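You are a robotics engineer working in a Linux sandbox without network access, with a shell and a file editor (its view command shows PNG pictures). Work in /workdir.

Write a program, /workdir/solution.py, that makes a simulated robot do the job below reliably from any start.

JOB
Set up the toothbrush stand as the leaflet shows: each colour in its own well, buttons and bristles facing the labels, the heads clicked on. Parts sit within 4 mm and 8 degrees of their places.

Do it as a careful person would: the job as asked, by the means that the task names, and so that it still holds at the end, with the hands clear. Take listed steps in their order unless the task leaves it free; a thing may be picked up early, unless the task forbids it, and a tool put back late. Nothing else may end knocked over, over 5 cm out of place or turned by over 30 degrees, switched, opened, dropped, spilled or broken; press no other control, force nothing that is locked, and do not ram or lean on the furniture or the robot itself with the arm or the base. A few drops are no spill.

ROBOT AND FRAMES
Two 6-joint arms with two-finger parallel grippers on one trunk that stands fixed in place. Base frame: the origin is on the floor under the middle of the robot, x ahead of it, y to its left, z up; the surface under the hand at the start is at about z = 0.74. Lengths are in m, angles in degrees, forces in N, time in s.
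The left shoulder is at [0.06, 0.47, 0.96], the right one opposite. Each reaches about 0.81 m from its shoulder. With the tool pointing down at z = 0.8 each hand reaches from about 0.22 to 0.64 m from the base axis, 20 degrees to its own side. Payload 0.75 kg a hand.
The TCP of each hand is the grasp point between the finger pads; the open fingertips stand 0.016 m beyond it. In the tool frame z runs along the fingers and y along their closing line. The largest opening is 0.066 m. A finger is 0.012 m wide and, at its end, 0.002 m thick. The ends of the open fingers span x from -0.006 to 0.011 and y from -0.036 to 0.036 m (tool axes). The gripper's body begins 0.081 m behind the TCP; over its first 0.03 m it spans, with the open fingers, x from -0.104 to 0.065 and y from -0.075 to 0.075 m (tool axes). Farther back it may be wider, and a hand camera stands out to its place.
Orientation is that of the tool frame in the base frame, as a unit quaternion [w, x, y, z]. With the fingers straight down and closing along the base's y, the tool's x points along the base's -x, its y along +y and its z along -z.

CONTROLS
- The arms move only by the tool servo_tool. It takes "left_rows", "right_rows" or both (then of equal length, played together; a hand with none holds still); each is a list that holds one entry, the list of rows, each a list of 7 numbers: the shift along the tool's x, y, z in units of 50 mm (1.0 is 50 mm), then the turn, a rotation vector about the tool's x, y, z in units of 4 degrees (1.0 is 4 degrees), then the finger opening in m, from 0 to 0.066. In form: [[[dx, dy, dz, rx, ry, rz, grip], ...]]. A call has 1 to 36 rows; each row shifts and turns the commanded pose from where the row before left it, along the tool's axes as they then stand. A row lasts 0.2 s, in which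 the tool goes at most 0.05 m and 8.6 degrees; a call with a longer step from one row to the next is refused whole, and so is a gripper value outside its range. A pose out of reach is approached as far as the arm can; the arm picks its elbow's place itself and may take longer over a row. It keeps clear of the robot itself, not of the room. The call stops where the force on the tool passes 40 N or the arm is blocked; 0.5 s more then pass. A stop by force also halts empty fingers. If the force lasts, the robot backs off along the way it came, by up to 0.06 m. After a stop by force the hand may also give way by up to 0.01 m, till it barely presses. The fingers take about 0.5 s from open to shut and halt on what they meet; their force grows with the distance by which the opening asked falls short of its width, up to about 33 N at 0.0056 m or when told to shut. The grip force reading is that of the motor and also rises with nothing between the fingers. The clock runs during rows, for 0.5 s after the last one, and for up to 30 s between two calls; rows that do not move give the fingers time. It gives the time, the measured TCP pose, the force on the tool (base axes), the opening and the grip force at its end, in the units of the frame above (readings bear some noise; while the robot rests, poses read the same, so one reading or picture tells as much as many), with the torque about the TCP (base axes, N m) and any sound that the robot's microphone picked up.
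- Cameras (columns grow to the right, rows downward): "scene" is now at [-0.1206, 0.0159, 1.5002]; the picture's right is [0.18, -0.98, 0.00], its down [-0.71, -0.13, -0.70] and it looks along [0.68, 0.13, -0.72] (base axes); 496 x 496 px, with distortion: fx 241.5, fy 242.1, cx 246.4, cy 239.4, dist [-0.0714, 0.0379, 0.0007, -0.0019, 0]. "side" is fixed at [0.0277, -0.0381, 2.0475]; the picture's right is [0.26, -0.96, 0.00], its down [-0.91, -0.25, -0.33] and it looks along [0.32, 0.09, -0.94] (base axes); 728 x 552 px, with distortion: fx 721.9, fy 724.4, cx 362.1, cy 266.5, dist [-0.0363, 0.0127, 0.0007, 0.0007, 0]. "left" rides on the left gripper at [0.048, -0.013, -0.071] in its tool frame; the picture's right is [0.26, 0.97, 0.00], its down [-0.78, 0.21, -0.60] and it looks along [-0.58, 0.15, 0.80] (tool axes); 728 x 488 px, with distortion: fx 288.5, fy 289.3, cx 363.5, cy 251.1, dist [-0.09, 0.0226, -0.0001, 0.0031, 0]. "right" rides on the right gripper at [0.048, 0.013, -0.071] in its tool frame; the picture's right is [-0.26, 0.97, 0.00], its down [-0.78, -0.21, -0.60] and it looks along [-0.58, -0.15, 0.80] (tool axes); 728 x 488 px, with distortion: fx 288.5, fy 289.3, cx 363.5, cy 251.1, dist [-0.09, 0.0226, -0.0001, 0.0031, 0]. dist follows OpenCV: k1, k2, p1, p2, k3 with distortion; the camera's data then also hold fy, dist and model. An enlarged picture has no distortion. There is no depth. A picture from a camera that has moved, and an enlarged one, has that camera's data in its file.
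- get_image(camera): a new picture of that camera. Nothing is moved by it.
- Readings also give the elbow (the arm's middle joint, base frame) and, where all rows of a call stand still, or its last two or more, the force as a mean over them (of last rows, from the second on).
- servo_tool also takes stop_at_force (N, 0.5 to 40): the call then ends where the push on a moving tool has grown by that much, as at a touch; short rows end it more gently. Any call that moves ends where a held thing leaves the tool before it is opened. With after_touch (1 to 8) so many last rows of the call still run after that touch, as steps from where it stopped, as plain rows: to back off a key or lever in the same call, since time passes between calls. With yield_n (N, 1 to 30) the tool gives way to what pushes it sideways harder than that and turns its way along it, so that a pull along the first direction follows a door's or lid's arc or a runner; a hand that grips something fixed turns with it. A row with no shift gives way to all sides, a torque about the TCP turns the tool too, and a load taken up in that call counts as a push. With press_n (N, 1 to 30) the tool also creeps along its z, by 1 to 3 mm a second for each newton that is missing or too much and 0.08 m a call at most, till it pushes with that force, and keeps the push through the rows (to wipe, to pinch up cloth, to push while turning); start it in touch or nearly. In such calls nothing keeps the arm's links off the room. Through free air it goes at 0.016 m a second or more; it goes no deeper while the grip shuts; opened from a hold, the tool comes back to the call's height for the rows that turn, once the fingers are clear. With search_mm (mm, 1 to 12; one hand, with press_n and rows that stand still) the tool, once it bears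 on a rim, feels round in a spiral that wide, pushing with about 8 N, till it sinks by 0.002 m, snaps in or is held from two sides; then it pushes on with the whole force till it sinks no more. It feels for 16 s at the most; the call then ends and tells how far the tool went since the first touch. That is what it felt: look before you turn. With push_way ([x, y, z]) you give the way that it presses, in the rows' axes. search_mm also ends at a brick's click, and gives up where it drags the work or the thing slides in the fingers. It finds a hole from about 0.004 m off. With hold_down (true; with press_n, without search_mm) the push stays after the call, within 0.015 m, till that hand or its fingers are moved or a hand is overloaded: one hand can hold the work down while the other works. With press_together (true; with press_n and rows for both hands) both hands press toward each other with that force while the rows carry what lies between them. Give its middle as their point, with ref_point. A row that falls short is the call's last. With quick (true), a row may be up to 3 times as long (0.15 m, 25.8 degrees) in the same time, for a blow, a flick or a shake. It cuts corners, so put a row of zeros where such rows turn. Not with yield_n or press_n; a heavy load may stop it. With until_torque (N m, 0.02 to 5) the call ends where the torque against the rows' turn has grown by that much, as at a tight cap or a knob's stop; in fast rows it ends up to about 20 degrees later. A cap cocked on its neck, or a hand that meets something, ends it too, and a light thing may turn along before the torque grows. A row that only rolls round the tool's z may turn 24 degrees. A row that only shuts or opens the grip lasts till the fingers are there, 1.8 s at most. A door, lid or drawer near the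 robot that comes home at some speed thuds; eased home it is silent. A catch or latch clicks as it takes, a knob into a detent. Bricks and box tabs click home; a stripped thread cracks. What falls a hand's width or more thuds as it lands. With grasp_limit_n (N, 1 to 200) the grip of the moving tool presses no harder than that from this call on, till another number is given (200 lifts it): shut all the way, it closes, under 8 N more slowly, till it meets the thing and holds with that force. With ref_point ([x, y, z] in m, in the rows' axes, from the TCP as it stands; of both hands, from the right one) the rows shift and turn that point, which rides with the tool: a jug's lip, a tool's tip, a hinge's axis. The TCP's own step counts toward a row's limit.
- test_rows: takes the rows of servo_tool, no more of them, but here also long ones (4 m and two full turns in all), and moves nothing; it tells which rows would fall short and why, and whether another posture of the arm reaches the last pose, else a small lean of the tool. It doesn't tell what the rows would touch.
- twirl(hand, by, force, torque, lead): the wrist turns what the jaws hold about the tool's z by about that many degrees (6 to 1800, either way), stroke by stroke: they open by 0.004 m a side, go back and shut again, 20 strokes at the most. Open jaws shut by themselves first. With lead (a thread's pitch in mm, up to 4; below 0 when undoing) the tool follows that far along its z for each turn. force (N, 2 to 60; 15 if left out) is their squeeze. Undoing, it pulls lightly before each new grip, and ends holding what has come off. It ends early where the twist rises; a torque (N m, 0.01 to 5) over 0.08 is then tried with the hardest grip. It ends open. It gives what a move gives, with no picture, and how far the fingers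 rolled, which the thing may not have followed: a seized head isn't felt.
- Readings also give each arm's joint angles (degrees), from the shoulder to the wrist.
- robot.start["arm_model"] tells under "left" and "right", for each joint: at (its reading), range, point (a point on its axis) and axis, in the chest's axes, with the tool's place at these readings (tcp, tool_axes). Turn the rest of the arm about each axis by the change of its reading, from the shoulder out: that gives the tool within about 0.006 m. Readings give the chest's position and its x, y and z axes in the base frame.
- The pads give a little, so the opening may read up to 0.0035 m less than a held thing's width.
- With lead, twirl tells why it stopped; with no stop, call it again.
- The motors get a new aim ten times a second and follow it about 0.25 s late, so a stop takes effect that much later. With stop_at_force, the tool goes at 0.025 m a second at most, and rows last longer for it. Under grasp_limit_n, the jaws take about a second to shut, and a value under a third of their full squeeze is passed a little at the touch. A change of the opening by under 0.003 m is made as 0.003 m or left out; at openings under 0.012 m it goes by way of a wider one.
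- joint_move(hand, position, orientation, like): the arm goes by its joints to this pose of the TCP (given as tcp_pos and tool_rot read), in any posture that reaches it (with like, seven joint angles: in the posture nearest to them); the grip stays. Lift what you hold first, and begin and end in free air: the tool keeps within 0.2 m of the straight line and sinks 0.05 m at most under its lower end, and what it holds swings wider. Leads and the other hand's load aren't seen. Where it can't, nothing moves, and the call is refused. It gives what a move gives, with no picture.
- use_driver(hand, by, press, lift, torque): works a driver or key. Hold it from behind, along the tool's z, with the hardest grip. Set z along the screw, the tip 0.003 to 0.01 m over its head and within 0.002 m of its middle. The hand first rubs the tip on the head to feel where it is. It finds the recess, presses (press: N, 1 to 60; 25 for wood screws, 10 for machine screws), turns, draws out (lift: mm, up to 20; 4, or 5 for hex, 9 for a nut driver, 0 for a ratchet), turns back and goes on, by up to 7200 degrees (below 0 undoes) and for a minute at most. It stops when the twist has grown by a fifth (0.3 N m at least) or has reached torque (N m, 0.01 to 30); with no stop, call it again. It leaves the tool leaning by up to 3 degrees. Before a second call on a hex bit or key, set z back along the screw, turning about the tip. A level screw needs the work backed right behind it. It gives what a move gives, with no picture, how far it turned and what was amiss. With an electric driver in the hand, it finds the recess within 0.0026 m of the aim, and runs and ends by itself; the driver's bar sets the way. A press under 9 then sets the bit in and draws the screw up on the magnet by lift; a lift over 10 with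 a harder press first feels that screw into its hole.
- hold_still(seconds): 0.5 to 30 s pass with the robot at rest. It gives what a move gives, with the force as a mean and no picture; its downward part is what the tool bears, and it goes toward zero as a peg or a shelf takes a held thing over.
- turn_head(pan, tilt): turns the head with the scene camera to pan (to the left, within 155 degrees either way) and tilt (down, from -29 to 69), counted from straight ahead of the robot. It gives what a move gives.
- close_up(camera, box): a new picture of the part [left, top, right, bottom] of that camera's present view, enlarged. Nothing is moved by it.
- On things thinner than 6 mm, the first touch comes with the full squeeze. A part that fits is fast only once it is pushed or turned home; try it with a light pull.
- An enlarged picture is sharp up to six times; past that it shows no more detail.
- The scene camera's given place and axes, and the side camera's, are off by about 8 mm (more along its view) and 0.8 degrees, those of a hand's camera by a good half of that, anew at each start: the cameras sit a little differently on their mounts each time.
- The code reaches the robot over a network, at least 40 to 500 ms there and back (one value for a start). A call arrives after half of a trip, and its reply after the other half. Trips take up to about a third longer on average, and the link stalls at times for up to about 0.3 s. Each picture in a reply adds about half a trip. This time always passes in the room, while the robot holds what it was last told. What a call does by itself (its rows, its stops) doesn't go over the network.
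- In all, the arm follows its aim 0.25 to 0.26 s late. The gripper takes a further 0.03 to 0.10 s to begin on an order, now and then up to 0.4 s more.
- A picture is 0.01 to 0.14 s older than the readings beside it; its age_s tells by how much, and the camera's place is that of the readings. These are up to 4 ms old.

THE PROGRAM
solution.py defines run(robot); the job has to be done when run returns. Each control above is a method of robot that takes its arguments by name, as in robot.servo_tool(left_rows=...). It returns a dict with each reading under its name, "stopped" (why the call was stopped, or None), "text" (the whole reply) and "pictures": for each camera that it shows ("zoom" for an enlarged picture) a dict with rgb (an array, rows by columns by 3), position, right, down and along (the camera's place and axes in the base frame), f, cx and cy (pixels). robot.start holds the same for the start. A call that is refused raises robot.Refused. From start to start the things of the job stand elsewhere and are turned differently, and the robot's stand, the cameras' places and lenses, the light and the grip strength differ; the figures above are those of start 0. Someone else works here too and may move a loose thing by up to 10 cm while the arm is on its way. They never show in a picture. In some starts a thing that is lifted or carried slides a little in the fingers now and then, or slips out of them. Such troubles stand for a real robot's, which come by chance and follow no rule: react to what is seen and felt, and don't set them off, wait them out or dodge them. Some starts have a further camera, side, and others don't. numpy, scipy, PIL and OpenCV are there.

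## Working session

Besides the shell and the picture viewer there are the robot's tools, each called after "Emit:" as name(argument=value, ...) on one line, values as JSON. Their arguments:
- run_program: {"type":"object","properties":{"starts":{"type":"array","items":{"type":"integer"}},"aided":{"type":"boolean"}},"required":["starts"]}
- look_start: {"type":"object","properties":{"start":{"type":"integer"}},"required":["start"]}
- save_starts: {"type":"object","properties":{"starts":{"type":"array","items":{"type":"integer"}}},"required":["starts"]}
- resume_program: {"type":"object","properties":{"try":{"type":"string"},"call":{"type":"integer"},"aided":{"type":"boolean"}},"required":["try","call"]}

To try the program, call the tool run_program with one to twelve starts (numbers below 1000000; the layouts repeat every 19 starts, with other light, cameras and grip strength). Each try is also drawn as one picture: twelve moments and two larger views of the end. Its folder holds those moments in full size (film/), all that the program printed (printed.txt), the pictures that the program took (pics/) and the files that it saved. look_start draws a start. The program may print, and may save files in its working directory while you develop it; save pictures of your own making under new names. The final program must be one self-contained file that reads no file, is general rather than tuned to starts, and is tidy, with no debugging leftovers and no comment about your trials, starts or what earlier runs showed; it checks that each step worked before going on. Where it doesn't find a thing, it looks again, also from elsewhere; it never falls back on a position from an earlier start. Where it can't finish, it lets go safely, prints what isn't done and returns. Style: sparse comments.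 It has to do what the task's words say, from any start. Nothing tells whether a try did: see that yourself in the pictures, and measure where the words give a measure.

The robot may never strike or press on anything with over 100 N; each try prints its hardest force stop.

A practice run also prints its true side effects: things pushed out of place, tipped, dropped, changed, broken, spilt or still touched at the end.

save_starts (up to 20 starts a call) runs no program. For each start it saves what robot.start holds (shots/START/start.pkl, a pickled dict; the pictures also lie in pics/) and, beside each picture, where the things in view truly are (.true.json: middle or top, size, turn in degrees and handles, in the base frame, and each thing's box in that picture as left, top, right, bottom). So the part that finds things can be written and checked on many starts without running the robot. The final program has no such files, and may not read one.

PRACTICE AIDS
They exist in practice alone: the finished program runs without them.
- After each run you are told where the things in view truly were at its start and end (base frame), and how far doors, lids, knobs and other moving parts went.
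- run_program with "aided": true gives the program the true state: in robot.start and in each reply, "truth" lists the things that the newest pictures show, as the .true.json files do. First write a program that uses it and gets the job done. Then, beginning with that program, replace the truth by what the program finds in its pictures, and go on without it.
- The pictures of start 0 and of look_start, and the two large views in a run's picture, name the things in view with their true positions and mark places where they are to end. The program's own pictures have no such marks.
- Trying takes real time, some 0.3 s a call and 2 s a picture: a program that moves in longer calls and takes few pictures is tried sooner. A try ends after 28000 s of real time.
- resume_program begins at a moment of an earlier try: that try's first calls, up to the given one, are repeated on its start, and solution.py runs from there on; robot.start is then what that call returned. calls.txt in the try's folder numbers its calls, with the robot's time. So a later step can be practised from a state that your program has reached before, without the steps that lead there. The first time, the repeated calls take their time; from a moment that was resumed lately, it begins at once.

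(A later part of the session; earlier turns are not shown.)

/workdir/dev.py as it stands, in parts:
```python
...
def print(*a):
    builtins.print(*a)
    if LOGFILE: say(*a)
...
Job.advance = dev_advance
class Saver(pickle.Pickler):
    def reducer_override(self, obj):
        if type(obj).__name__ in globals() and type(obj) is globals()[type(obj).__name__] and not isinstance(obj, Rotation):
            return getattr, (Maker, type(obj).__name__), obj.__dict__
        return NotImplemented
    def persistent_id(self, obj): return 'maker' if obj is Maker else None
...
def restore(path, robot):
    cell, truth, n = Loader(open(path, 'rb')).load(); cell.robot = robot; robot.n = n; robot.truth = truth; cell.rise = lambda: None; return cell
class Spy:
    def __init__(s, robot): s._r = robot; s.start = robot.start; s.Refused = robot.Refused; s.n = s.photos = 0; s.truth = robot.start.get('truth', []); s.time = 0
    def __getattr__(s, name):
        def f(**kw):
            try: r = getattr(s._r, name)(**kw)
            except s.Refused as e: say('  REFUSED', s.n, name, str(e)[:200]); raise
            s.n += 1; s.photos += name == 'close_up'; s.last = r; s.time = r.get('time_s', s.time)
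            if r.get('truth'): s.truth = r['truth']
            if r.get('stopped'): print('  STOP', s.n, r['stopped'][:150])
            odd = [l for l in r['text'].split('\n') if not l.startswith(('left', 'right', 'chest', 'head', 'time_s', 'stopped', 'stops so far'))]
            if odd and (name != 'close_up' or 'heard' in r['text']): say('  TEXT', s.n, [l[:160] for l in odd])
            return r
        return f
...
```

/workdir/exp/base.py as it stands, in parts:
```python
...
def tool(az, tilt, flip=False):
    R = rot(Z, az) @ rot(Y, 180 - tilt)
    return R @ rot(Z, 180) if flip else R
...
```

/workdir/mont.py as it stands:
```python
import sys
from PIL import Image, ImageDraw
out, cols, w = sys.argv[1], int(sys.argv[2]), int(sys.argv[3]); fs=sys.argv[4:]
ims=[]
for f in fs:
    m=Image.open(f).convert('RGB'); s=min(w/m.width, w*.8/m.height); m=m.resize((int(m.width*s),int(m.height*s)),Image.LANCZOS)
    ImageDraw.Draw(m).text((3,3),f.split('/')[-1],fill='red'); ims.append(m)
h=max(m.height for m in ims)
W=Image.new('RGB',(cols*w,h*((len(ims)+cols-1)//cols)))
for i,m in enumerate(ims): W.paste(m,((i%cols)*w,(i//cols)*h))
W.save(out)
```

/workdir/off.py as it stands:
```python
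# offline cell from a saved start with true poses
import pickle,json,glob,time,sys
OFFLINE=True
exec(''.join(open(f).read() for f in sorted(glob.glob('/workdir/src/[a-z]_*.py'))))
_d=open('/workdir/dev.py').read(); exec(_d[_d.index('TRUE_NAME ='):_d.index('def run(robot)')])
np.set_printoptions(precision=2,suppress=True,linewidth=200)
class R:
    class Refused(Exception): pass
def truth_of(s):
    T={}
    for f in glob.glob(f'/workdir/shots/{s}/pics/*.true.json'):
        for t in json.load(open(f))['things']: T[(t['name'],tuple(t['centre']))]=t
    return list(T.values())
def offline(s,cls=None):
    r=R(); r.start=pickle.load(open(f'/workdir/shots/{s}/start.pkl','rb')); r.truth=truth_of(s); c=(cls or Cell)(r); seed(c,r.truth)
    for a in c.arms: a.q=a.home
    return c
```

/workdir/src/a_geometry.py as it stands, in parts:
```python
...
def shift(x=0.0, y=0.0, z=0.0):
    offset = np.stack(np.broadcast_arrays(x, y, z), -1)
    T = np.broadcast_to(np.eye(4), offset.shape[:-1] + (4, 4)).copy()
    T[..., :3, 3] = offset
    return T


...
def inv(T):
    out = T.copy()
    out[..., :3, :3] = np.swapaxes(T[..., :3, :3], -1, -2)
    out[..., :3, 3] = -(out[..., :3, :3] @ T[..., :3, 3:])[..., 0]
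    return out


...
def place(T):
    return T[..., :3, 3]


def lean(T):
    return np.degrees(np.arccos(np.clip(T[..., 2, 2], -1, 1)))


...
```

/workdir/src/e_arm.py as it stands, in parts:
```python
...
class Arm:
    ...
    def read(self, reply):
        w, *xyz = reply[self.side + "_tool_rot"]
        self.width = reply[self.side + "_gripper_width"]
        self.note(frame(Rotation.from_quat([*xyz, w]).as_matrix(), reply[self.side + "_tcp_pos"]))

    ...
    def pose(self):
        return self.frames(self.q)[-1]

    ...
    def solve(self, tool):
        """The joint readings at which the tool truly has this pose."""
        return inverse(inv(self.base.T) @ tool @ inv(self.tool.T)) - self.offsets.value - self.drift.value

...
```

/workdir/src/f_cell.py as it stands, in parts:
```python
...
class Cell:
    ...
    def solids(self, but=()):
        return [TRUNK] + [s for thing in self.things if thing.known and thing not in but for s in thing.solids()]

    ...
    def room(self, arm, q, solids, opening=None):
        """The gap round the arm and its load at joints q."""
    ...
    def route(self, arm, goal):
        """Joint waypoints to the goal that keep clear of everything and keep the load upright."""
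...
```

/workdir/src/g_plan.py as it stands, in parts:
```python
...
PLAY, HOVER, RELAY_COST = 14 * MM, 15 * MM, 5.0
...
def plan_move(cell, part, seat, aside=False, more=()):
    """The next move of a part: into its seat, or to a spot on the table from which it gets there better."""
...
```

View /workdir/runs/025_start0/film.png

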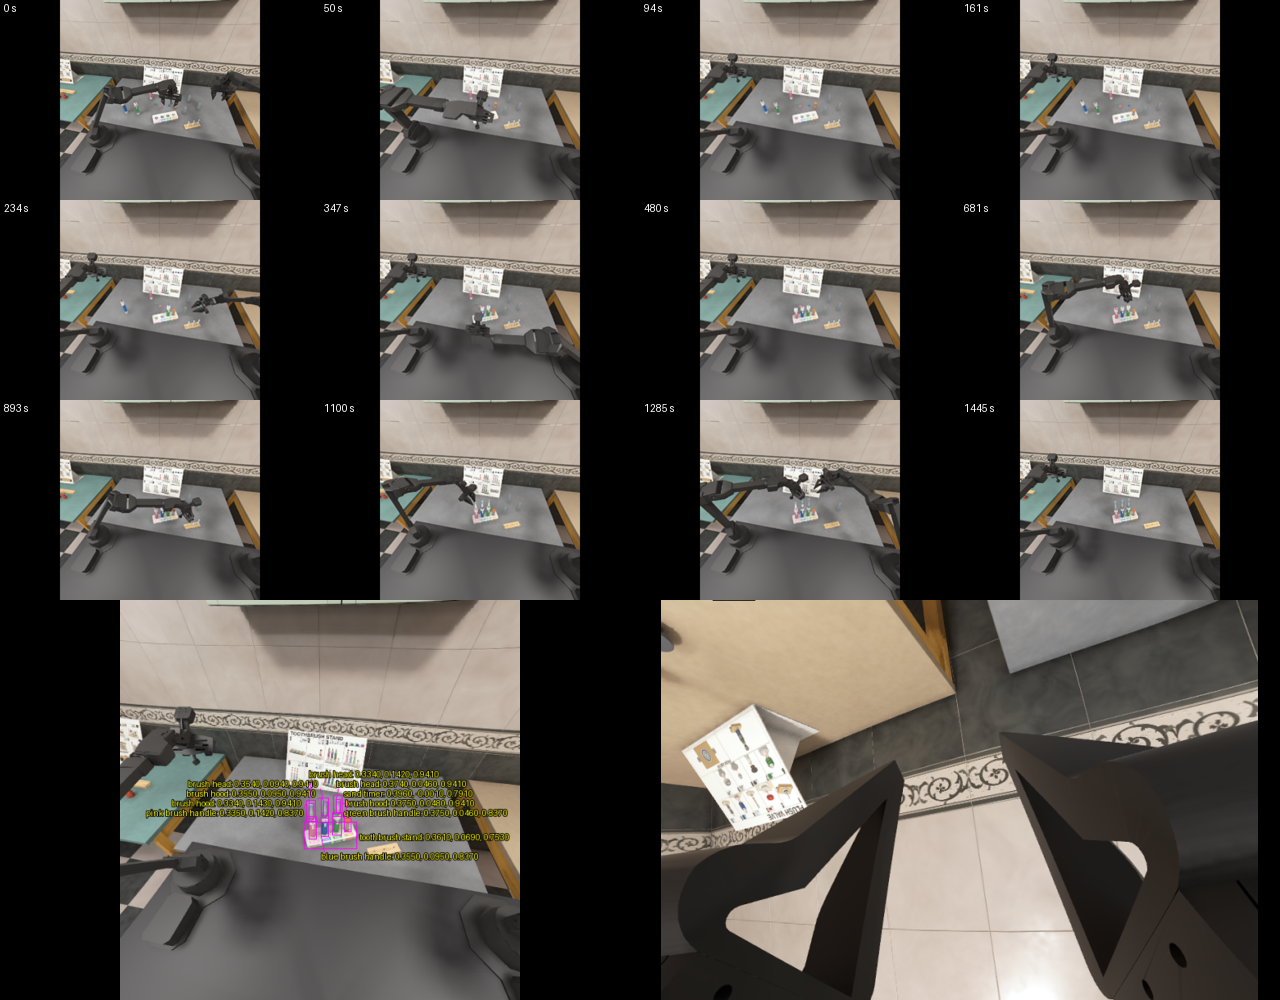

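```bash
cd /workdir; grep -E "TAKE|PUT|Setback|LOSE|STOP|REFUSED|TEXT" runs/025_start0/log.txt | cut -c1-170
```

```text
TAKE timer right tilt 25 cost 0.0 call 44 t 95 
  PUT timer [ 0.   0.3  0.3 -0.1  0.1 -0.2]   true[-0.8 -0.1  0.2 -0. ] 
TAKE green handle left tilt 20 cost 0.0 call 87 t 178 
  PUT green handle [ 0.   0.1  0.7 -0.2 -0.1 -0.7] askew -0.7  true[-1.6 -0.5  0.6 -1.3] 
TAKE blue handle left tilt 15 cost 0.0 call 140 t 278 
  PUT blue handle [ 0.   0.1  0.6 -0.4  0.1 -0. ] askew -0.0  true[-1.9  0.1  0.5  0.2] 
TAKE pink handle left tilt 20 cost 0.0 call 190 t 390 
  PUT pink handle [ 0.1  0.3  0.7 -0.2 -0.1 -0.1] askew -0.1  true[-1.6  0.1  0.6 -0.9] 
TAKE pink ring left tilt 15 cost 0.0 call 236 t 476 
  PUT pink ring [-0.3 -0.4  0.2  0.  -0.   0. ]   true[-0.7  0.4  0.9  0. ] 
TAKE blue ring left tilt 15 cost 0.0 call 274 t 541 
Setback: the blue ring is not where it was
  LOSE blue ring call 281 pic 65
TAKE blue ring right tilt 30 cost 0.5 call 287 t 564 
  STOP 299 stopped in row 13 (right hand): the force on the tool passed its limit at 40 N (the readings are from after the stop); the commanded pose is now the m
Setback: the right arm was stopped on its way
  STOP 301 stopped in row 6 (right hand): the force on the tool passed its limit at 40 N (the readings are from after the stop); the commanded pose is now the me
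Setback: the right arm was stopped on its way
  STOP 303 stopped in row 3 (right hand): the force on the tool passed its limit at 40 N (the readings are from after the stop); the commanded pose is now the me
Setback: the right arm was stopped on its way
  PUT blue ring [-0.2  0.   0.   0.   0.  -0.1]   true[-0.9 -0.2  0.  -0. ] 
TAKE blue ring left tilt 15 cost 0.0 call 333 t 646 
  PUT blue ring [ 0.3 -0.2  0.2  0.   0.1 -0.5]   true[-0.7  0.4  0.8 -0. ] 
TAKE green ring left tilt 15 cost 0.0 call 374 t 723 
  PUT green ring [-0.3 -0.3  0.2  0.   0.  -0.3]   true[-0.7  0.9  0.9  0. ] 
TAKE head left tilt 35 cost 0.2 call 430 t 802 
  TEXT 467 ['heard: snap']
  PUT head [ 0.2  0.   0.1  0.1 -0.2  0.2] askew -0.4  true[ 0.1  0.6  0.2 -1.3] click
TAKE head left tilt 35 cost 0.3 call 477 t 881 
  TEXT 516 ['heard: snap']
  PUT head [-0.1 -0.1  0.  -0.   0.1  1.1] askew 0.0  true[-0.2  0.6  0.2 -0.8] click
TAKE head right tilt 35 cost 6.2 call 526 t 961 RELAY
  PUT head [ 1.3  0.3 -0.  -0.   0.   0.6] askew 67.5  true[-0.7 -0.7 -0.   2.6] click
TAKE head left tilt 35 cost 0.5 call 564 t 1030 
  TEXT 602 ['heard: snap']
  PUT head [ 0.2 -0.5  0.   0.3 -0.  -0.3] askew 1.2  true[-0.3  0.6  0.2  1.4] click
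TAKE hood right tilt 35 cost 0.0 call 612 t 1107 
  PUT hood [ 0.7  2.2  0.9 -0.9 -0.1 -6.5]   true[-0.8  0.9  1.  -0. ] 
TAKE hood left tilt 35 cost 0.2 call 690 t 1221 
  PUT hood [ 0.1  0.2  0.2 -0.3 -0.2 -0.6]   true[-0.8  0.5  0.7  0. ] 
TAKE hood right tilt 30 cost 5.2 call 744 t 1311 RELAY
  PUT hood [ 0.2  0.1  0.   0.  -0.   0.1]   true[-1.2  0.1  0.   0. ] 
TAKE hood left tilt 40 cost 0.1 call 782 t 1378 
  PUT hood [-0.6  0.9 -1.2 -0.4 -0.8  3.3]   true[-0.2 -0.5 -0.3  0. ] 
```

```bash
cd /workdir && sed -n '/TAKE blue ring left tilt 15 cost 0.0 call 274/,/TAKE blue ring left tilt 15 cost 0.0 call 333/p' runs/025_start0/log.txt | cut -c1-260; sed -n 274,312p runs/025_start0/calls.txt | tr '\n' ';'; ls runs/025_start0/film; python3 mont.py pics/m.png 3 480 runs/025_start0/o06[3-6].jpg runs/025_start0/o07[01].jpg
```

```text
TAKE blue ring left tilt 15 cost 0.0 call 274 t 541 
    m 64 left blue ring: q0.95 s1 n38 d0.1 true[-0.3 -1.1  0.  -0. ]
    m 65 left blue ring: NO q0.00 s0 n38 d0.0 true[-47.3  78.9   0.   -0. ]
Setback: the blue ring is not where it was
  LOSE blue ring call 281 pic 65
    f 67 scene blue ring: q1.00 n38 at [557.9 -28.5 740. ] lean 0 true[-0.1 -0.5 -0.  -0. ] 1s
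TAKE blue ring right tilt 30 cost 0.5 call 287 t 564 
    m 70 right hood: q0.82 s0 n57 d0.1 true[-1.9 -0.1 -0.   0. ]
    m 70 right blue ring: q1.00 s6 n38 d0.8 true[-0.8 -0.7 -0.  -0. ]
    m 71 right blue ring: q0.97 s0 n40 d0.1 true[-0.8 -0.7 -0.  -0. ]
    width 0.0221
  STOP 299 stopped in row 13 (right hand): the force on the tool passed its limit at 40 N (the readings are from after the stop); the commanded pose is now the m
Setback: the right arm was stopped on its way
  STOP 301 stopped in row 6 (right hand): the force on the tool passed its limit at 40 N (the readings are from after the stop); the commanded pose is now the me
Setback: the right arm was stopped on its way
  STOP 303 stopped in row 3 (right hand): the force on the tool passed its limit at 40 N (the readings are from after the stop); the commanded pose is now the me
Setback: the right arm was stopped on its way
    m 75 right blue ring: q0.91 s1 n32 d0.4 true[-0.5  0.4  0.7 -0. ]
    m 76 left blue ring: q0.92 s1 n26 d0.5 true[-0.4 -0.1  1.2 -0. ]
       line [-0.3  1.  10.6  0.1  0.3 -0.2]
       creep [ 2.1 -4.1  5.  -0.8 -0.7 -0.2]
       settle [ 0.1  1.8  1.2  0.5  0.  -0.1]
       creep [-0.3  0.6  1.1  0.2 -0.   0. ]
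       line [ 0.1  0.1  0.8  0.1 -0.1  0.1]
    m 77 right blue ring: q0.97 s0 n32 d0.1 true[-1.   0.1  0.7 -0. ]
    m 78 right blue ring: q1.00 s1 n39 d0.1 true[-1.1  0.1  0.  -0. ]
    m 79 left blue ring: q0.95 s2 n38 d0.3 true[-0.9 -0.2  0.  -0. ]
  PUT blue ring [-0.2  0.   0.   0.   0.  -0.1]   true[-0.9 -0.2  0.  -0. ] 
TAKE blue ring left tilt 15 cost 0.0 call 333 t 646 
274 541.0 s close_up;275 543.6 s servo_tool;276 550.6 s servo_tool;277 551.4 s joint_move;278 551.5 s close_up;279 554.1 s servo_tool;280 554.9 s joint_move;281 555.0 s close_up;282 563.0 s servo_tool;283 563.8 s joint_move;284 564.0 s close_up;285 564.2 s close_up;286 564.3 s close_up;287 564.4 s close_up;288 568.2 s servo_tool;289 575.4 s servo_tool;290 576.2 s joint_move;291 576.2 s close_up;292 579.1 s servo_tool;293 579.8 s joint_move;294 580.0 s close_up;295 581.4 s servo_tool;296 583.0 s servo_tool;297 585.2 s servo_tool;298 587.0 s servo_tool;299 590.1 s servo_tool;300 590.2 s close_up;301 592.3 s servo_tool;302 592.4 s close_up;303 595.0 s servo_tool;304 595.1 s close_up;305 604.4 s servo_tool;306 605.4 s servo_tool;307 606.2 s joint_move;308 606.2 s close_up;309 613.3 s servo_tool;310 614.1 s joint_move;311 614.2 s close_up;312 615.5 s servo_tool;00_0s.png
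01_50s.png
02_94s.png
03_161s.png
04_234s.png
05_347s.png
06_480s.png
07_681s.png
08_893s.png
09_1100s.png
10_1285s.png
11_1445s.png
```

View /workdir/pics/m.png

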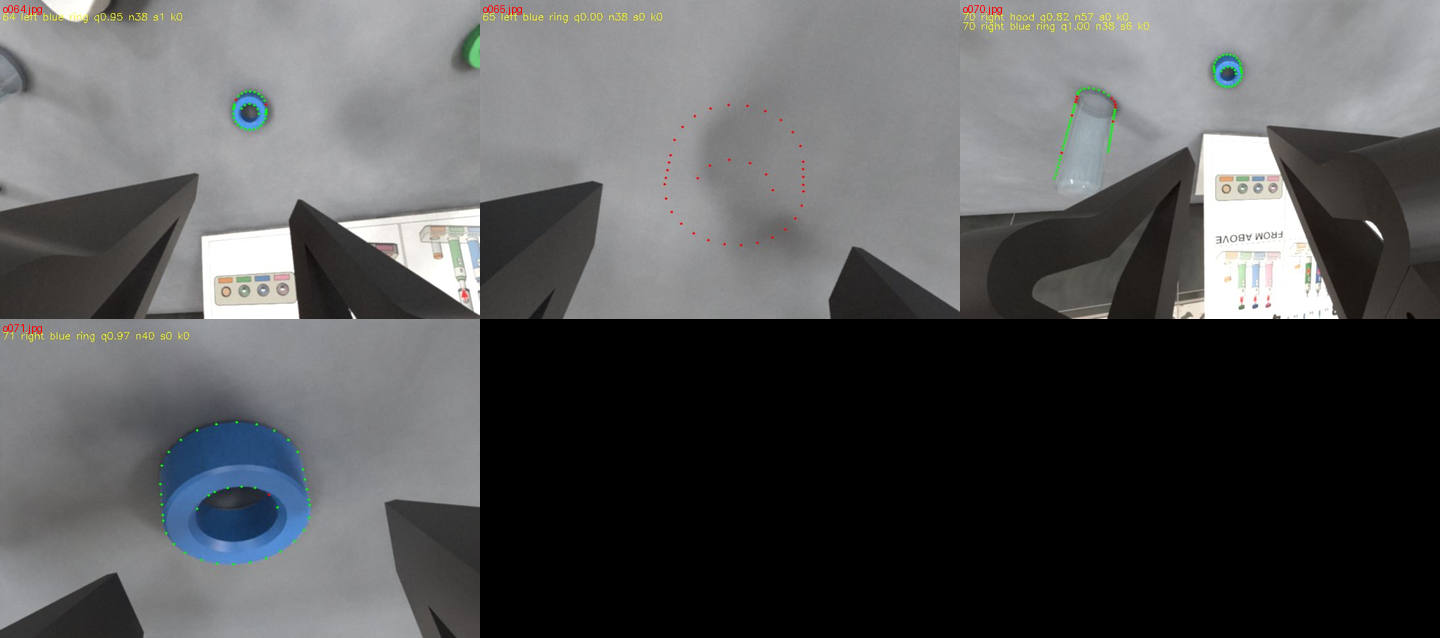

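```bash
cd /workdir && ls runs/025_start0/*.pkl | tr '\n' ' ' | sed 's/runs.025_start0.//g'; cat > st.py <<'E'
exec(open('/workdir/off.py').read())
_d=open('/workdir/dev.py').read(); exec(_d[_d.index('class Saver'):_d.index('class Spy')])
def load(path):
    r=R(); return restore(path,r)
E
python3 - <<'E'
exec(open('st.py').read())
for n in (281,299,301,303):
    c=load(f'runs/025_start0/state{n:04d}.pkl'); a=c.arms[1]
    print(n,a.q,place(a.tool.pose),'room',c.room(a,a.q,c.solids([a.part])), 'lean', a.part and lean(a.part.pose))
    if a.part:
        m=plan_move(c,*c.errand); goal=a.solve(shift(z=m.seat.entry+HOVER)@m.seat.host.pose@m.T@inv(a.part.T)); print(np.array(c.route(a,goal)).round())
E
grep STOP runs/025_start0/printed.txt | head -1
```

```text
state0043.pkl state0077.pkl state0129.pkl state0181.pkl state0232.pkl state0269.pkl state0281.pkl state0299.pkl state0301.pkl state0303.pkl state0327.pkl state0369.pkl state0425.pkl state0472.pkl state0521.pkl state0559.pkl state0607.pkl state0685.pkl state0739.pkl state0777.pkl 281 [-12.96 -28.97 117.01  -0.65  46.75   1.09] [ 0.4  -0.55  1.12] room 0.032 lean None
299 [ 48.02  53.48  33.15 -10.2   73.35  20.18] [ 0.52 -0.01  0.92] room 0.032 lean 9.126507205782568
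[[ 64.  45.  42. -17.  73.  42.]
 [ 68.  46.  41. -20.  70.  47.]]
301 [ 49.71  52.37  32.22 -11.1   74.29  22.68] [ 0.5  -0.    0.94] room 0.032 lean 7.597762581146817
[[ 58.  45.  41. -11.  68.  23.]
 [ 65.  40.  52. -10.  60.  24.]]
303 [ 49.81  50.87  32.32 -10.9   73.99  22.6 ] [0.5  0.   0.96] room 0.032 lean 5.917581055087415
[[  50.   58.   32.  -10.   88.   20.]
 [  53.   24.   78.   31.   75.  -85.]
 [  53.   42.   89.   40.   51. -104.]]
  STOP 299 stopped in row 13 (right hand): the force on the tool passed its limit at 40 N (the readings are from after the stop); the commanded pose is now the m
```

```bash
cd /workdir && sed -n '1,/TAKE timer/p' runs/025_start0/log.txt | grep -v -E "^    m .*q(0\.9|1\.0).* s[0-9] " | cut -c1-120; sed -n '/TAKE hood right tilt 35/,/TAKE hood right tilt 30/p' runs/025_start0/log.txt | cut -c1-120
```

```text
    f 0 scene leaflet: q0.97 n72 at [742.7 158.7 740. ] lean 0 1s
    f 1 scene stand: q0.99 n172 at [349.4  66.8 740. ] lean 0 true[-11.6  -2.2  -0.   -0.1] 11s
    f 1 scene block: q0.97 n66 at [ 312.2 -171.4  740. ] lean 0 1s
    f 1 scene pink handle: q0.97 n152 at [562.  247.8 740. ] lean 0 true[-14.   -5.2  -0.   61. ] 0s
    f 1 scene blue handle: q0.94 n154 at [346.  438.6 740. ] lean 0 true[-11.   -3.4  -0.  127.3] 0s
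    f 1 scene green handle: q0.94 n154 at [353.2 322.7 740. ] lean 0 true[-10.8  -2.3  -0.   62.7] 0s
    f 1 scene timer: q0.94 n114 at [471.3 -13.5 740. ] lean 0 true[-14.7  -2.5  -0.   -0. ] 0s
    front 4 head [-180.    17.1   14.1]
    front 4 head [-174.    18.3   15.9]
    front 4 head [-174.    16.5   14.3]
    f 1 scene pink ring: q1.00 n38 at [469.  133.5 740. ] lean 0 true[-13.   -4.5  -0.    0. ] 0s
    f 1 scene blue ring: q1.00 n38 at [497.7  47.7 740. ] lean 0 true[-13.3  -4.3  -0.   -0. ] 0s
    f 1 scene green ring: q1.00 n38 at [495.7 184.9 740. ] lean 0 true[-12.3  -4.1  -0.    0. ] 0s
    f 1 scene hood: q0.86 n78 at [ 427.8 -103.3  740. ] lean 0 true[-15.2  -3.3  -0.    0. ] 0s
    f 1 scene hood: q0.87 n84 at [ 497.4 -234.4  740. ] lean 0 true[-15.6  -3.4  -0.    0. ] 0s
    f 1 scene hood: q0.76 n84 at [ 585.1 -145.2  740. ] lean 0 true[-16.9  -3.2  -0.    0. ] 0s
    m 7 left timer: q0.76 s3 n76 d2.9 true[-5.9 -0.1 -0.  -0. ]
    m 7 left hood: q0.90 s12 n84 d4.4 true[-7.8 -1.8 -0.   0. ]
    m 7 left hood: q0.90 s10 n84 d2.4 true[-7.  -4.4 -0.   0. ]
    m 9 left green handle: q0.89 s1 n150 d0.5 true[ 1.2 -0.4 -0.  62. ]
    m 9 left hood: q0.62 s3 n58 d0.5 true[-11.9  -5.9  -0.    0. ]
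    m 11 left hood: q0.70 s0 n33 d0.3 true[-10.5  -4.1  -0.    0. ]
    m 11 left hood: q0.67 s3 n84 d0.6 true[-11.7  -6.6  -0.    0. ]
    m 14 right blue handle: UNSURE q0.56 s1 n106 d0.0 true[  0.9  -4.3  -0.  128.5]
    m 14 right green handle: q0.80 s1 n152 d0.4 true[-0.2 -0.7 -0.  62.5]
    m 14 right timer: q0.89 s8 n114 d0.4 true[-7.  -5.1  0.  -0. ]
    m 14 right blue ring: q0.89 s1 n38 d0.1 true[-5.6 -5.8  0.  -0. ]
    m 14 right hood: q0.85 s6 n52 d0.9 true[-9.  -2.4  0.   0. ]
    m 14 right hood: q0.93 s13 n40 d1.3 true[-9.8 -5.9 -0.   0. ]
    m 15 right stand: q1.00 s18 n172 d3.1 true[-2.1 -0.7 -0.  -0.1]
    m 16 right hood: q0.87 s2 n78 LOOSE1 d2.6 true[-4.7 -1.6  0.   0. ]
    m 16 right hood: q0.89 s6 n84 d0.4 true[-5.  -1.4 -0.   0. ]
    m 18 right blue handle: UNSURE q0.50 s8 n107 d0.0 true[  0.4  -1.7  -0.  128.1]
TAKE timer right tilt 25 cost 0.0 call 44 t 95 
TAKE hood right tilt 35 cost 0.0 call 612 t 1107 
    m 131 right hood: q0.85 s0 n84 d0.1 true[-1.5  0.1 -0.   0. ]
    m 132 right hood: q0.90 s3 n84 d0.4 true[-1.8  0.1 -0.   0. ]
    width 0.0277
    m 133 right head: q0.71 s2 n24 d0.2 true[-0.1  0.5  0.1 -1.4]
    m 133 right hood: q0.89 s1 n80 d0.8 true[-0.2  0.1  1.6  0. ]
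    m 134 left head: q0.79 s1 n76 d0.1 true[-0.1  0.5  0.1 -1.1]
    m 134 left green ring: q0.63 s1 n19 d0.0 true[-0.6  0.8  0.   0. ]
    m 134 left hood: q0.82 s11 n71 d1.1 true[-0.7  0.7  0.6  0. ]
       line [-0.2  0.3 93.2  0.1 -0.5 -0.1]
       creep [-0.4  0.9 89.5  0.3 -0.1  0.1]
       settle [-0.2 -0.2 80.5 -0.4  0.3  0. ]
       creep [ 0.1 -0.6 75.  -0.1  0.3 -0. ]
       line [ 0.4 -1.4 53.9 -0.   0.4 -0.3]
       line [ 0.2 -2.2 37.9 -0.   0.2 -0.8]
       line [ 0.8 -1.2 21.   0.   0.1 -0.2]
       line [ 4.9  0.9  9.2  0.7 -1.2 -0.7]
       line [ 4.7  0.6 98.1  0.8 -1.5 -0.7]
    m 135 right head: UNSURE q0.52 s2 n21 d0.0 true[-2.3 -1.8  0.2 -1.2]
    m 135 right hood: q0.90 s3 n80 d2.0 true[1.3 2.6 0.8 0. ]
    m 136 left head: q0.91 s6 n70 d1.1 true[-1.5 -1.   0.1 -0.4]
    m 136 left green ring: q0.81 s3 n21 d0.3 true[0.1 0.6 0.2 0. ]
    m 136 left hood: q0.87 s2 n71 LOOSE2 d4.0 true[-2.2  0.9  1.5  0. ]
       line [-0.6 -0.  89.1  0.2  0.1 -0.2]
       creep [-1.  -0.4 85.8  0.   0.2 -0.1]
       settle [-1.  -0.4 85.8  0.   0.2 -0.1]
       creep [-1.1 -0.8 76.4  0.   0.2 -0.1]
       line [ 0.3 -0.1 59.3 -0.2 -0.1  0.4]
       line [ 1.  -1.5 38.2  0.1 -0.2 -0.4]
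       line [ 1.2 -0.4 19.   0.1 -0.3 -0. ]
       line [ 3.9  2.2 10.1  0.6 -1.2  0.2]
       line [ 4.1  1.1 97.5  0.7 -1.4 -0.2]
    m 137 right head: UNSURE q0.38 s2 n21 d0.0 true[-0.2  1.3  0.2 -0.4]
    m 137 right hood: q0.91 s1 n81 LOOSE1 d3.1 true[-1.1 -2.7  1.6  0. ]
    m 138 left head: q0.78 s1 n77 d0.6 true[-0.7  0.9  0.2  0.1]
    m 138 left green ring: q0.68 s0 n22 d0.0 true[-0.3  1.3  0.2  0. ]
    m 138 left hood: q0.92 s0 n72 LOOSE2 d0.7 true[-0.6 -2.1  1.7  0. ]
       line [ 0.   0.6 90.5 -0.3  0.3  0.1]
       creep [-0.3 -0.8 84.5  0.1 -0.   0.2]
       settle [-0.3 -0.8 84.5  0.1 -0.   0.2]
       creep [-0.3 -1.  77.6  0.1 -0.1 -0. ]
       line [-0.6  0.1 54.7  0.1 -0.1  0. ]
       line [-0.3 -0.  36.7  0.1 -0.2 -0.1]
       line [-0.3 -0.1 16.5  0.1 -0.3  0.1]
       line [ 0.7  1.   0.7  0.3 -0.6  0.1]
    m 139 right hood: q0.90 s5 n81 d1.5 true[-0.3  0.4  0.5  0. ]
    m 140 right green handle: q0.82 s1 n34 d0.2 true[-0.4  0.6  0.1 -0.2]
    m 140 right head: q0.87 s9 n105 d0.4 true[ 0.  -0.   0.4 -0.3]
    m 140 right green ring: NO q0.33 s1 n33 d0.0 true[-0.6 -0.7  0.4  0. ]
    m 140 right hood: q0.92 s1 n84 LOOSE2 d1.1 true[-0.5 -0.5 -0.   0. ]
    m 141 left head: q0.73 s2 n73 d0.3 true[0.1 0.1 0.2 0.1]
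    m 141 left green ring: UNSURE q0.22 s0 n18 d0.0 true[-0.5 -0.6  0.1  0. ]
    m 141 left hood: q0.88 s2 n64 LOOSE2 d1.9 true[-0.8  0.9  1.  -0. ]
  PUT hood [ 0.7  2.2  0.9 -0.9 -0.1 -6.5]   true[-0.8  0.9  1.  -0. ] 
TAKE hood left tilt 35 cost 0.2 call 690 t 1221 
    m 143 left hood: q0.80 s1 n84 d0.2 true[-1.2 -0.2  0.   0. ]
    width 0.0274
    m 144 left head: q0.71 s0 n28 d0.1 true[-0.3  0.6  0.2 -0.9]
    m 144 left hood: q0.78 s1 n81 d1.7 true[ 1.7  0.3 -0.5  0. ]
    m 145 right head: q0.83 s1 n78 d0.1 true[-0.4  0.6  0.1 -0.8]
    m 145 right blue ring: UNSURE q0.52 s2 n21 d0.0 true[-0.4  0.7  0.1 -0. ]
    m 145 right hood: q0.95 s4 n73 LOOSE1 d3.2 true[ 1.9 -2.2  0.5  0. ]
       line [-0.1 -1.  90.7  0.   0.2 -0.1]
       creep [-0.   0.4 83.9  0.1  0.2  0.3]
       settle [-0.   0.4 83.9  0.1  0.2  0.3]
       creep [-0.7 -0.4 75.6  0.   0.1 -0.3]
       line [-1.4 -0.5 57.7 -0.3  0.  -0.5]
       line [ 0.4 -0.5 38.6 -0.  -0.1 -0.2]
       line [-0.9 -1.6 20.  -0.1 -0.1 -0.4]
       line [ 1.6 -5.6  9.1 -1.2 -0.7 -0.5]
       line [ 2.3 -5.3 97.5 -1.1 -0.7 -0.3]
    m 146 left head: q0.85 s0 n40 d0.2 true[-0.2  0.4  0.1 -0.8]
    m 146 left hood: q0.91 s6 n82 d3.1 true[-1.8  1.9  1.6  0. ]
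    m 147 right head: q0.87 s0 n75 d0.1 true[-0.3  0.4  0.1 -0.6]
    m 147 right hood: q0.86 s4 n74 d0.3 true[-1.7  1.6  1.6  0. ]
       line [-1.3 -1.5 92.4 -0.   0.1 -0. ]
       creep [-0.7 -0.4 84.7 -0.   0.  -0.1]
       settle [-0.7 -0.4 84.7 -0.   0.  -0.1]
       creep [-0.2  0.4 77.2 -0.1  0.2 -0.1]
       line [ 0.1  0.4 58.3  0.2 -0.1  0.2]
       line [ 0.9  1.1 39.6  0.2 -0.1 -0.1]
       line [ 0.1  0.3 20.1  0.2 -0.  -0.3]
       line [ 0.1  0.5  0.4 -0.  -0.1 -0.1]
    m 148 left hood: q0.90 s1 n81 d0.1 true[-0.8  0.3  0.8  0. ]
    m 149 left blue handle: q0.72 s3 n50 d0.1 true[-0.6 -0.5  0.3 -1.3]
    m 149 left head: q0.92 s4 n105 d0.5 true[-0.6  0.7  0.5 -0.3]
    m 149 left blue ring: UNSURE q0.45 s2 n33 d0.0 true[-0.7  0.8  0.5 -0. ]
    m 149 left hood: q0.87 s3 n84 d0.7 true[-0.8  0.6  0.9  0. ]
    m 150 right head: q0.75 s1 n67 d0.3 true[-0.8  1.   0.4 -0.3]
    m 150 right hood: q0.80 s1 n61 d0.1 true[-0.8  0.5  0.7  0. ]
  PUT hood [ 0.1  0.2  0.2 -0.3 -0.2 -0.6]   true[-0.8  0.5  0.7  0. ] 
TAKE hood right tilt 30 cost 5.2 call 744 t 1311 RELAY
```

```bash
cd /workdir && sed -n '/TAKE green ring/,/TAKE head left tilt 35 cost 0.3/p' runs/025_start0/log.txt | grep -v "^    m" | cut -c1-120; grep -E "creep|settle" runs/025_start0/log.txt | awk '{$1=$1};1' | cut -c1-28 | paste - - - | head -20
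```

```text
TAKE green ring left tilt 15 cost 0.0 call 374 t 723 
    width 0.0218
       line [-0.1  2.  41.2  0.1 -0.2 -0.2]
       creep [ 0.7 -0.3 32.7 -0.1 -0.2  0.2]
       settle [-0.2 -0.6 32.7 -0.   0.  -0.2]
       creep [ 1.3 -0.6 29.2 -0.3 -0.3 -0.1]
       line [ 1.4 -0.9 21.3 -0.6 -0.7 -0.3]
       line [ 0.9 -1.6 46.7 -0.9 -0.5 -0.2]
       line [ 1.3 -2.8 44.7 -0.5 -0.4  0.1]
       creep [-0.  -0.3 36.4 -0.2 -0.2  0.1]
       settle [-0.   0.4 35.5 -0.1 -0.2  0.1]
       creep [ 0.1 -0.  28.9 -0.2  0.1 -0. ]
       line [ 0.6 -0.6 17.  -0.1 -0.3 -0.1]
       line [ 0.2 -0.6  2.8 -0.1 -0.1 -0.4]
  PUT green ring [-0.3 -0.3  0.2  0.   0.  -0.3]   true[-0.7  0.9  0.9  0. ] 
TAKE head left tilt 35 cost 0.2 call 430 t 802 
    front 100 head [-12.   10.8   1.8]
    width 0.0119
       line [-0.4  0.4 32.2 -0.2  0.1  0.7]
       creep [ 0.6 -0.3 25.3 -0.2  0.   0.1]
       settle [ 0.6 -0.3 25.3 -0.2  0.   0.1]
       creep [ 0.4  0.2 18.1  0.  -0.1 -0. ]
       line [ 0.8 -0.  15.3  0.1 -0.2  0.1]
       push [-0.   0.7 14.4  0.2 -0.1 -0.1] 3 [ 2.4 -2.4  7.3] [0. 0. 0. 0. 0. 0.]
       push [-1.9  0.2 11.7  0.1  0.3 -0.1] 6 [ 3.  -1.2 10.3] [-0.   0.  -0.1  0.1  0.1 -0.2]
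       push [-1.8 -1.1  7.8 -0.2  0.5 -0.1] 9 [ 2.4 -1.9 12.5] [-0.1  0.1 -0.2 -0.1 -0.  -0.2]
       push [-0.7 -0.5  6.4 -0.1 -0.1  0.1] 12 [ 2.3 -0.4 17.7] [-0.1  0.2 -0.2 -0.2 -0.4 -0.1]
       push [-0.6 -0.3  6.   0.1 -0.1 -0.1] 15 [ 0.9 -0.3 18.4] [-0.1  0.3 -0.4 -0.  -0.3 -0.1]
       push [-0.5 -0.5  5.6  0.1 -0.  -0.1] 18 [-0.6  1.3 22.4] [-0.   0.4 -0.6 -0.  -0.1 -0.2]
       push [-1.3 -0.8  1.7 -0.3  0.3 -0.1] 21 [ 2.7 -4.2 22.7] [-0.   0.5 -0.7  0.  -0.  -0.2]
  TEXT 467 ['heard: snap']
       push [-1.  -0.3  0.1 -0.   0.2  0. ] 24 [ 7.4 -5.1 29.3] [-0.   0.6 -0.7  0.1 -0.3 -0.3]
       push [ 0.2  0.3  0.1  0.1 -0.2  0.1] 0 [ 2.7 -2.4  7.8] 0
  PUT head [ 0.2  0.   0.1  0.1 -0.2  0.2] askew -0.4  true[ 0.1  0.6  0.2 -1.3] click
TAKE head left tilt 35 cost 0.3 call 477 t 881 
creep [ 0.1 0.1 19. 0.2 -0.1	settle [ 0.1 0.1 19. 0.2 -0.	creep [ 0.4 -0.9 10.3 -0.2 0
creep [ 0.2 -1.1 22.9 0. -0.	settle [-1.1 -0.1 21. -0.1 0	creep [ 1.1 -0.1 18.4 -0.1 -
creep [-0.4 -0.3 22.6 -0. -0	settle [-0.4 -0.3 22.6 -0. -	creep [-0.4 0.3 14.7 0.1 -0.
creep [ 1. -0.4 22.5 -0.1 -0	settle [-0.3 -0.6 21.5 -0.1 	creep [-0.4 0.8 15.3 0.1 0.1
creep [ 0.6 0.3 33.7 -0.1 -0	settle [ 0.6 0.3 33.7 -0.1 -	creep [ 0.2 0.6 26.9 -0.1 -0
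creep [ 2.1 -4.1 5. -0.8 -0.	settle [ 0.1 1.8 1.2 0.5 0. 	creep [-0.3 0.6 1.1 0.2 -0. 
creep [ 0.5 -0. 32.2 -0. -0.	settle [-0.7 0.1 33.1 -0.2 0	creep [ 0.7 0.6 29. 0.1 -0.4
creep [ 0.7 -0.3 32.7 -0.1 -	settle [-0.2 -0.6 32.7 -0. 0	creep [ 1.3 -0.6 29.2 -0.3 -
creep [-0. -0.3 36.4 -0.2 -0	settle [-0. 0.4 35.5 -0.1 -0	creep [ 0.1 -0. 28.9 -0.2 0.
creep [ 0.6 -0.3 25.3 -0.2 0	settle [ 0.6 -0.3 25.3 -0.2 	creep [ 0.4 0.2 18.1 0. -0.1
creep [-0.1 1.9 25.8 0.2 0. 	settle [-0.7 0.5 24.3 0.2 0.	creep [ 0.6 -1. 19.3 -0.2 -0
creep [ 0.4 1.1 3.6 -0.1 -0.	settle [ 0. -0.6 0.1 0.1 0.2	creep [ 0.9 0.5 2. 0.1 -0. -
creep [-0.6 0.3 25.3 0.1 0.2	settle [-0.6 0.3 25.3 0.1 0.	creep [ 0.2 0.2 17.8 0.1 0.1
creep [-0.4 0.9 89.5 0.3 -0.	settle [-0.2 -0.2 80.5 -0.4 	creep [ 0.1 -0.6 75. -0.1 0.
creep [-1. -0.4 85.8 0. 0.2 	settle [-1. -0.4 85.8 0. 0.2	creep [-1.1 -0.8 76.4 0. 0.2
creep [-0.3 -0.8 84.5 0.1 -0	settle [-0.3 -0.8 84.5 0.1 -	creep [-0.3 -1. 77.6 0.1 -0.
creep [-0. 0.4 83.9 0.1 0.2 	settle [-0. 0.4 83.9 0.1 0.2	creep [-0.7 -0.4 75.6 0. 0.1
creep [-0.7 -0.4 84.7 -0. 0.	settle [-0.7 -0.4 84.7 -0. 0	creep [-0.2 0.4 77.2 -0.1 0.
creep [-1.1 0. 2.9 0.1 0.1 0	settle [ 0.4 0.3 1.3 0.1 0. 	creep [ 0.1 0.1 1.4 0.1 0. -
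creep [ 0.2 1. 84.6 0.1 -0. 	settle [ 0.2 1. 84.6 0.1 -0.	creep [-0.2 1.4 76.6 0.3 -0.
```

```bash
cd /workdir && ls && wc -l src/* && cat build.sh
```

```text
__pycache__
build.sh
c1.py
c2.py
c3.py
cal.pkl
crop.py
d1.py
d2.py
d3.py
d4.py
dev.py
dry.py
ed.py
exp
fing.pkl
fitsio.py
k1.py
k2.py
k3.py
k4.py
k5.py
k6.py
m1.py
m2.py
m2b.py
m3.py
m4.py
m5.py
m6.py
mont.py
off.py
pics
plot.py
runs
shots
solution.py
src
src_ctx4
st.py
start0
summ.py
t1.py
t10.py
t11.py
t2.py
t3.py
t4.py
t5.py
t6.py
t7.py
t8.py
t9.py
tune.py
  189 src/a_geometry.py
  196 src/b_shapes.py
  157 src/c_belief.py
  173 src/d_vision.py
  204 src/e_arm.py
  235 src/f_cell.py
  155 src/g_plan.py
  304 src/h_search.py
  154 src/i_hands.py
  159 src/j_job.py
 1926 total
#!/bin/sh
cd /workdir && cat src/[a-z]_*.py "$@" > solution.py && python3 -m py_compile solution.py && wc -l solution.py
```

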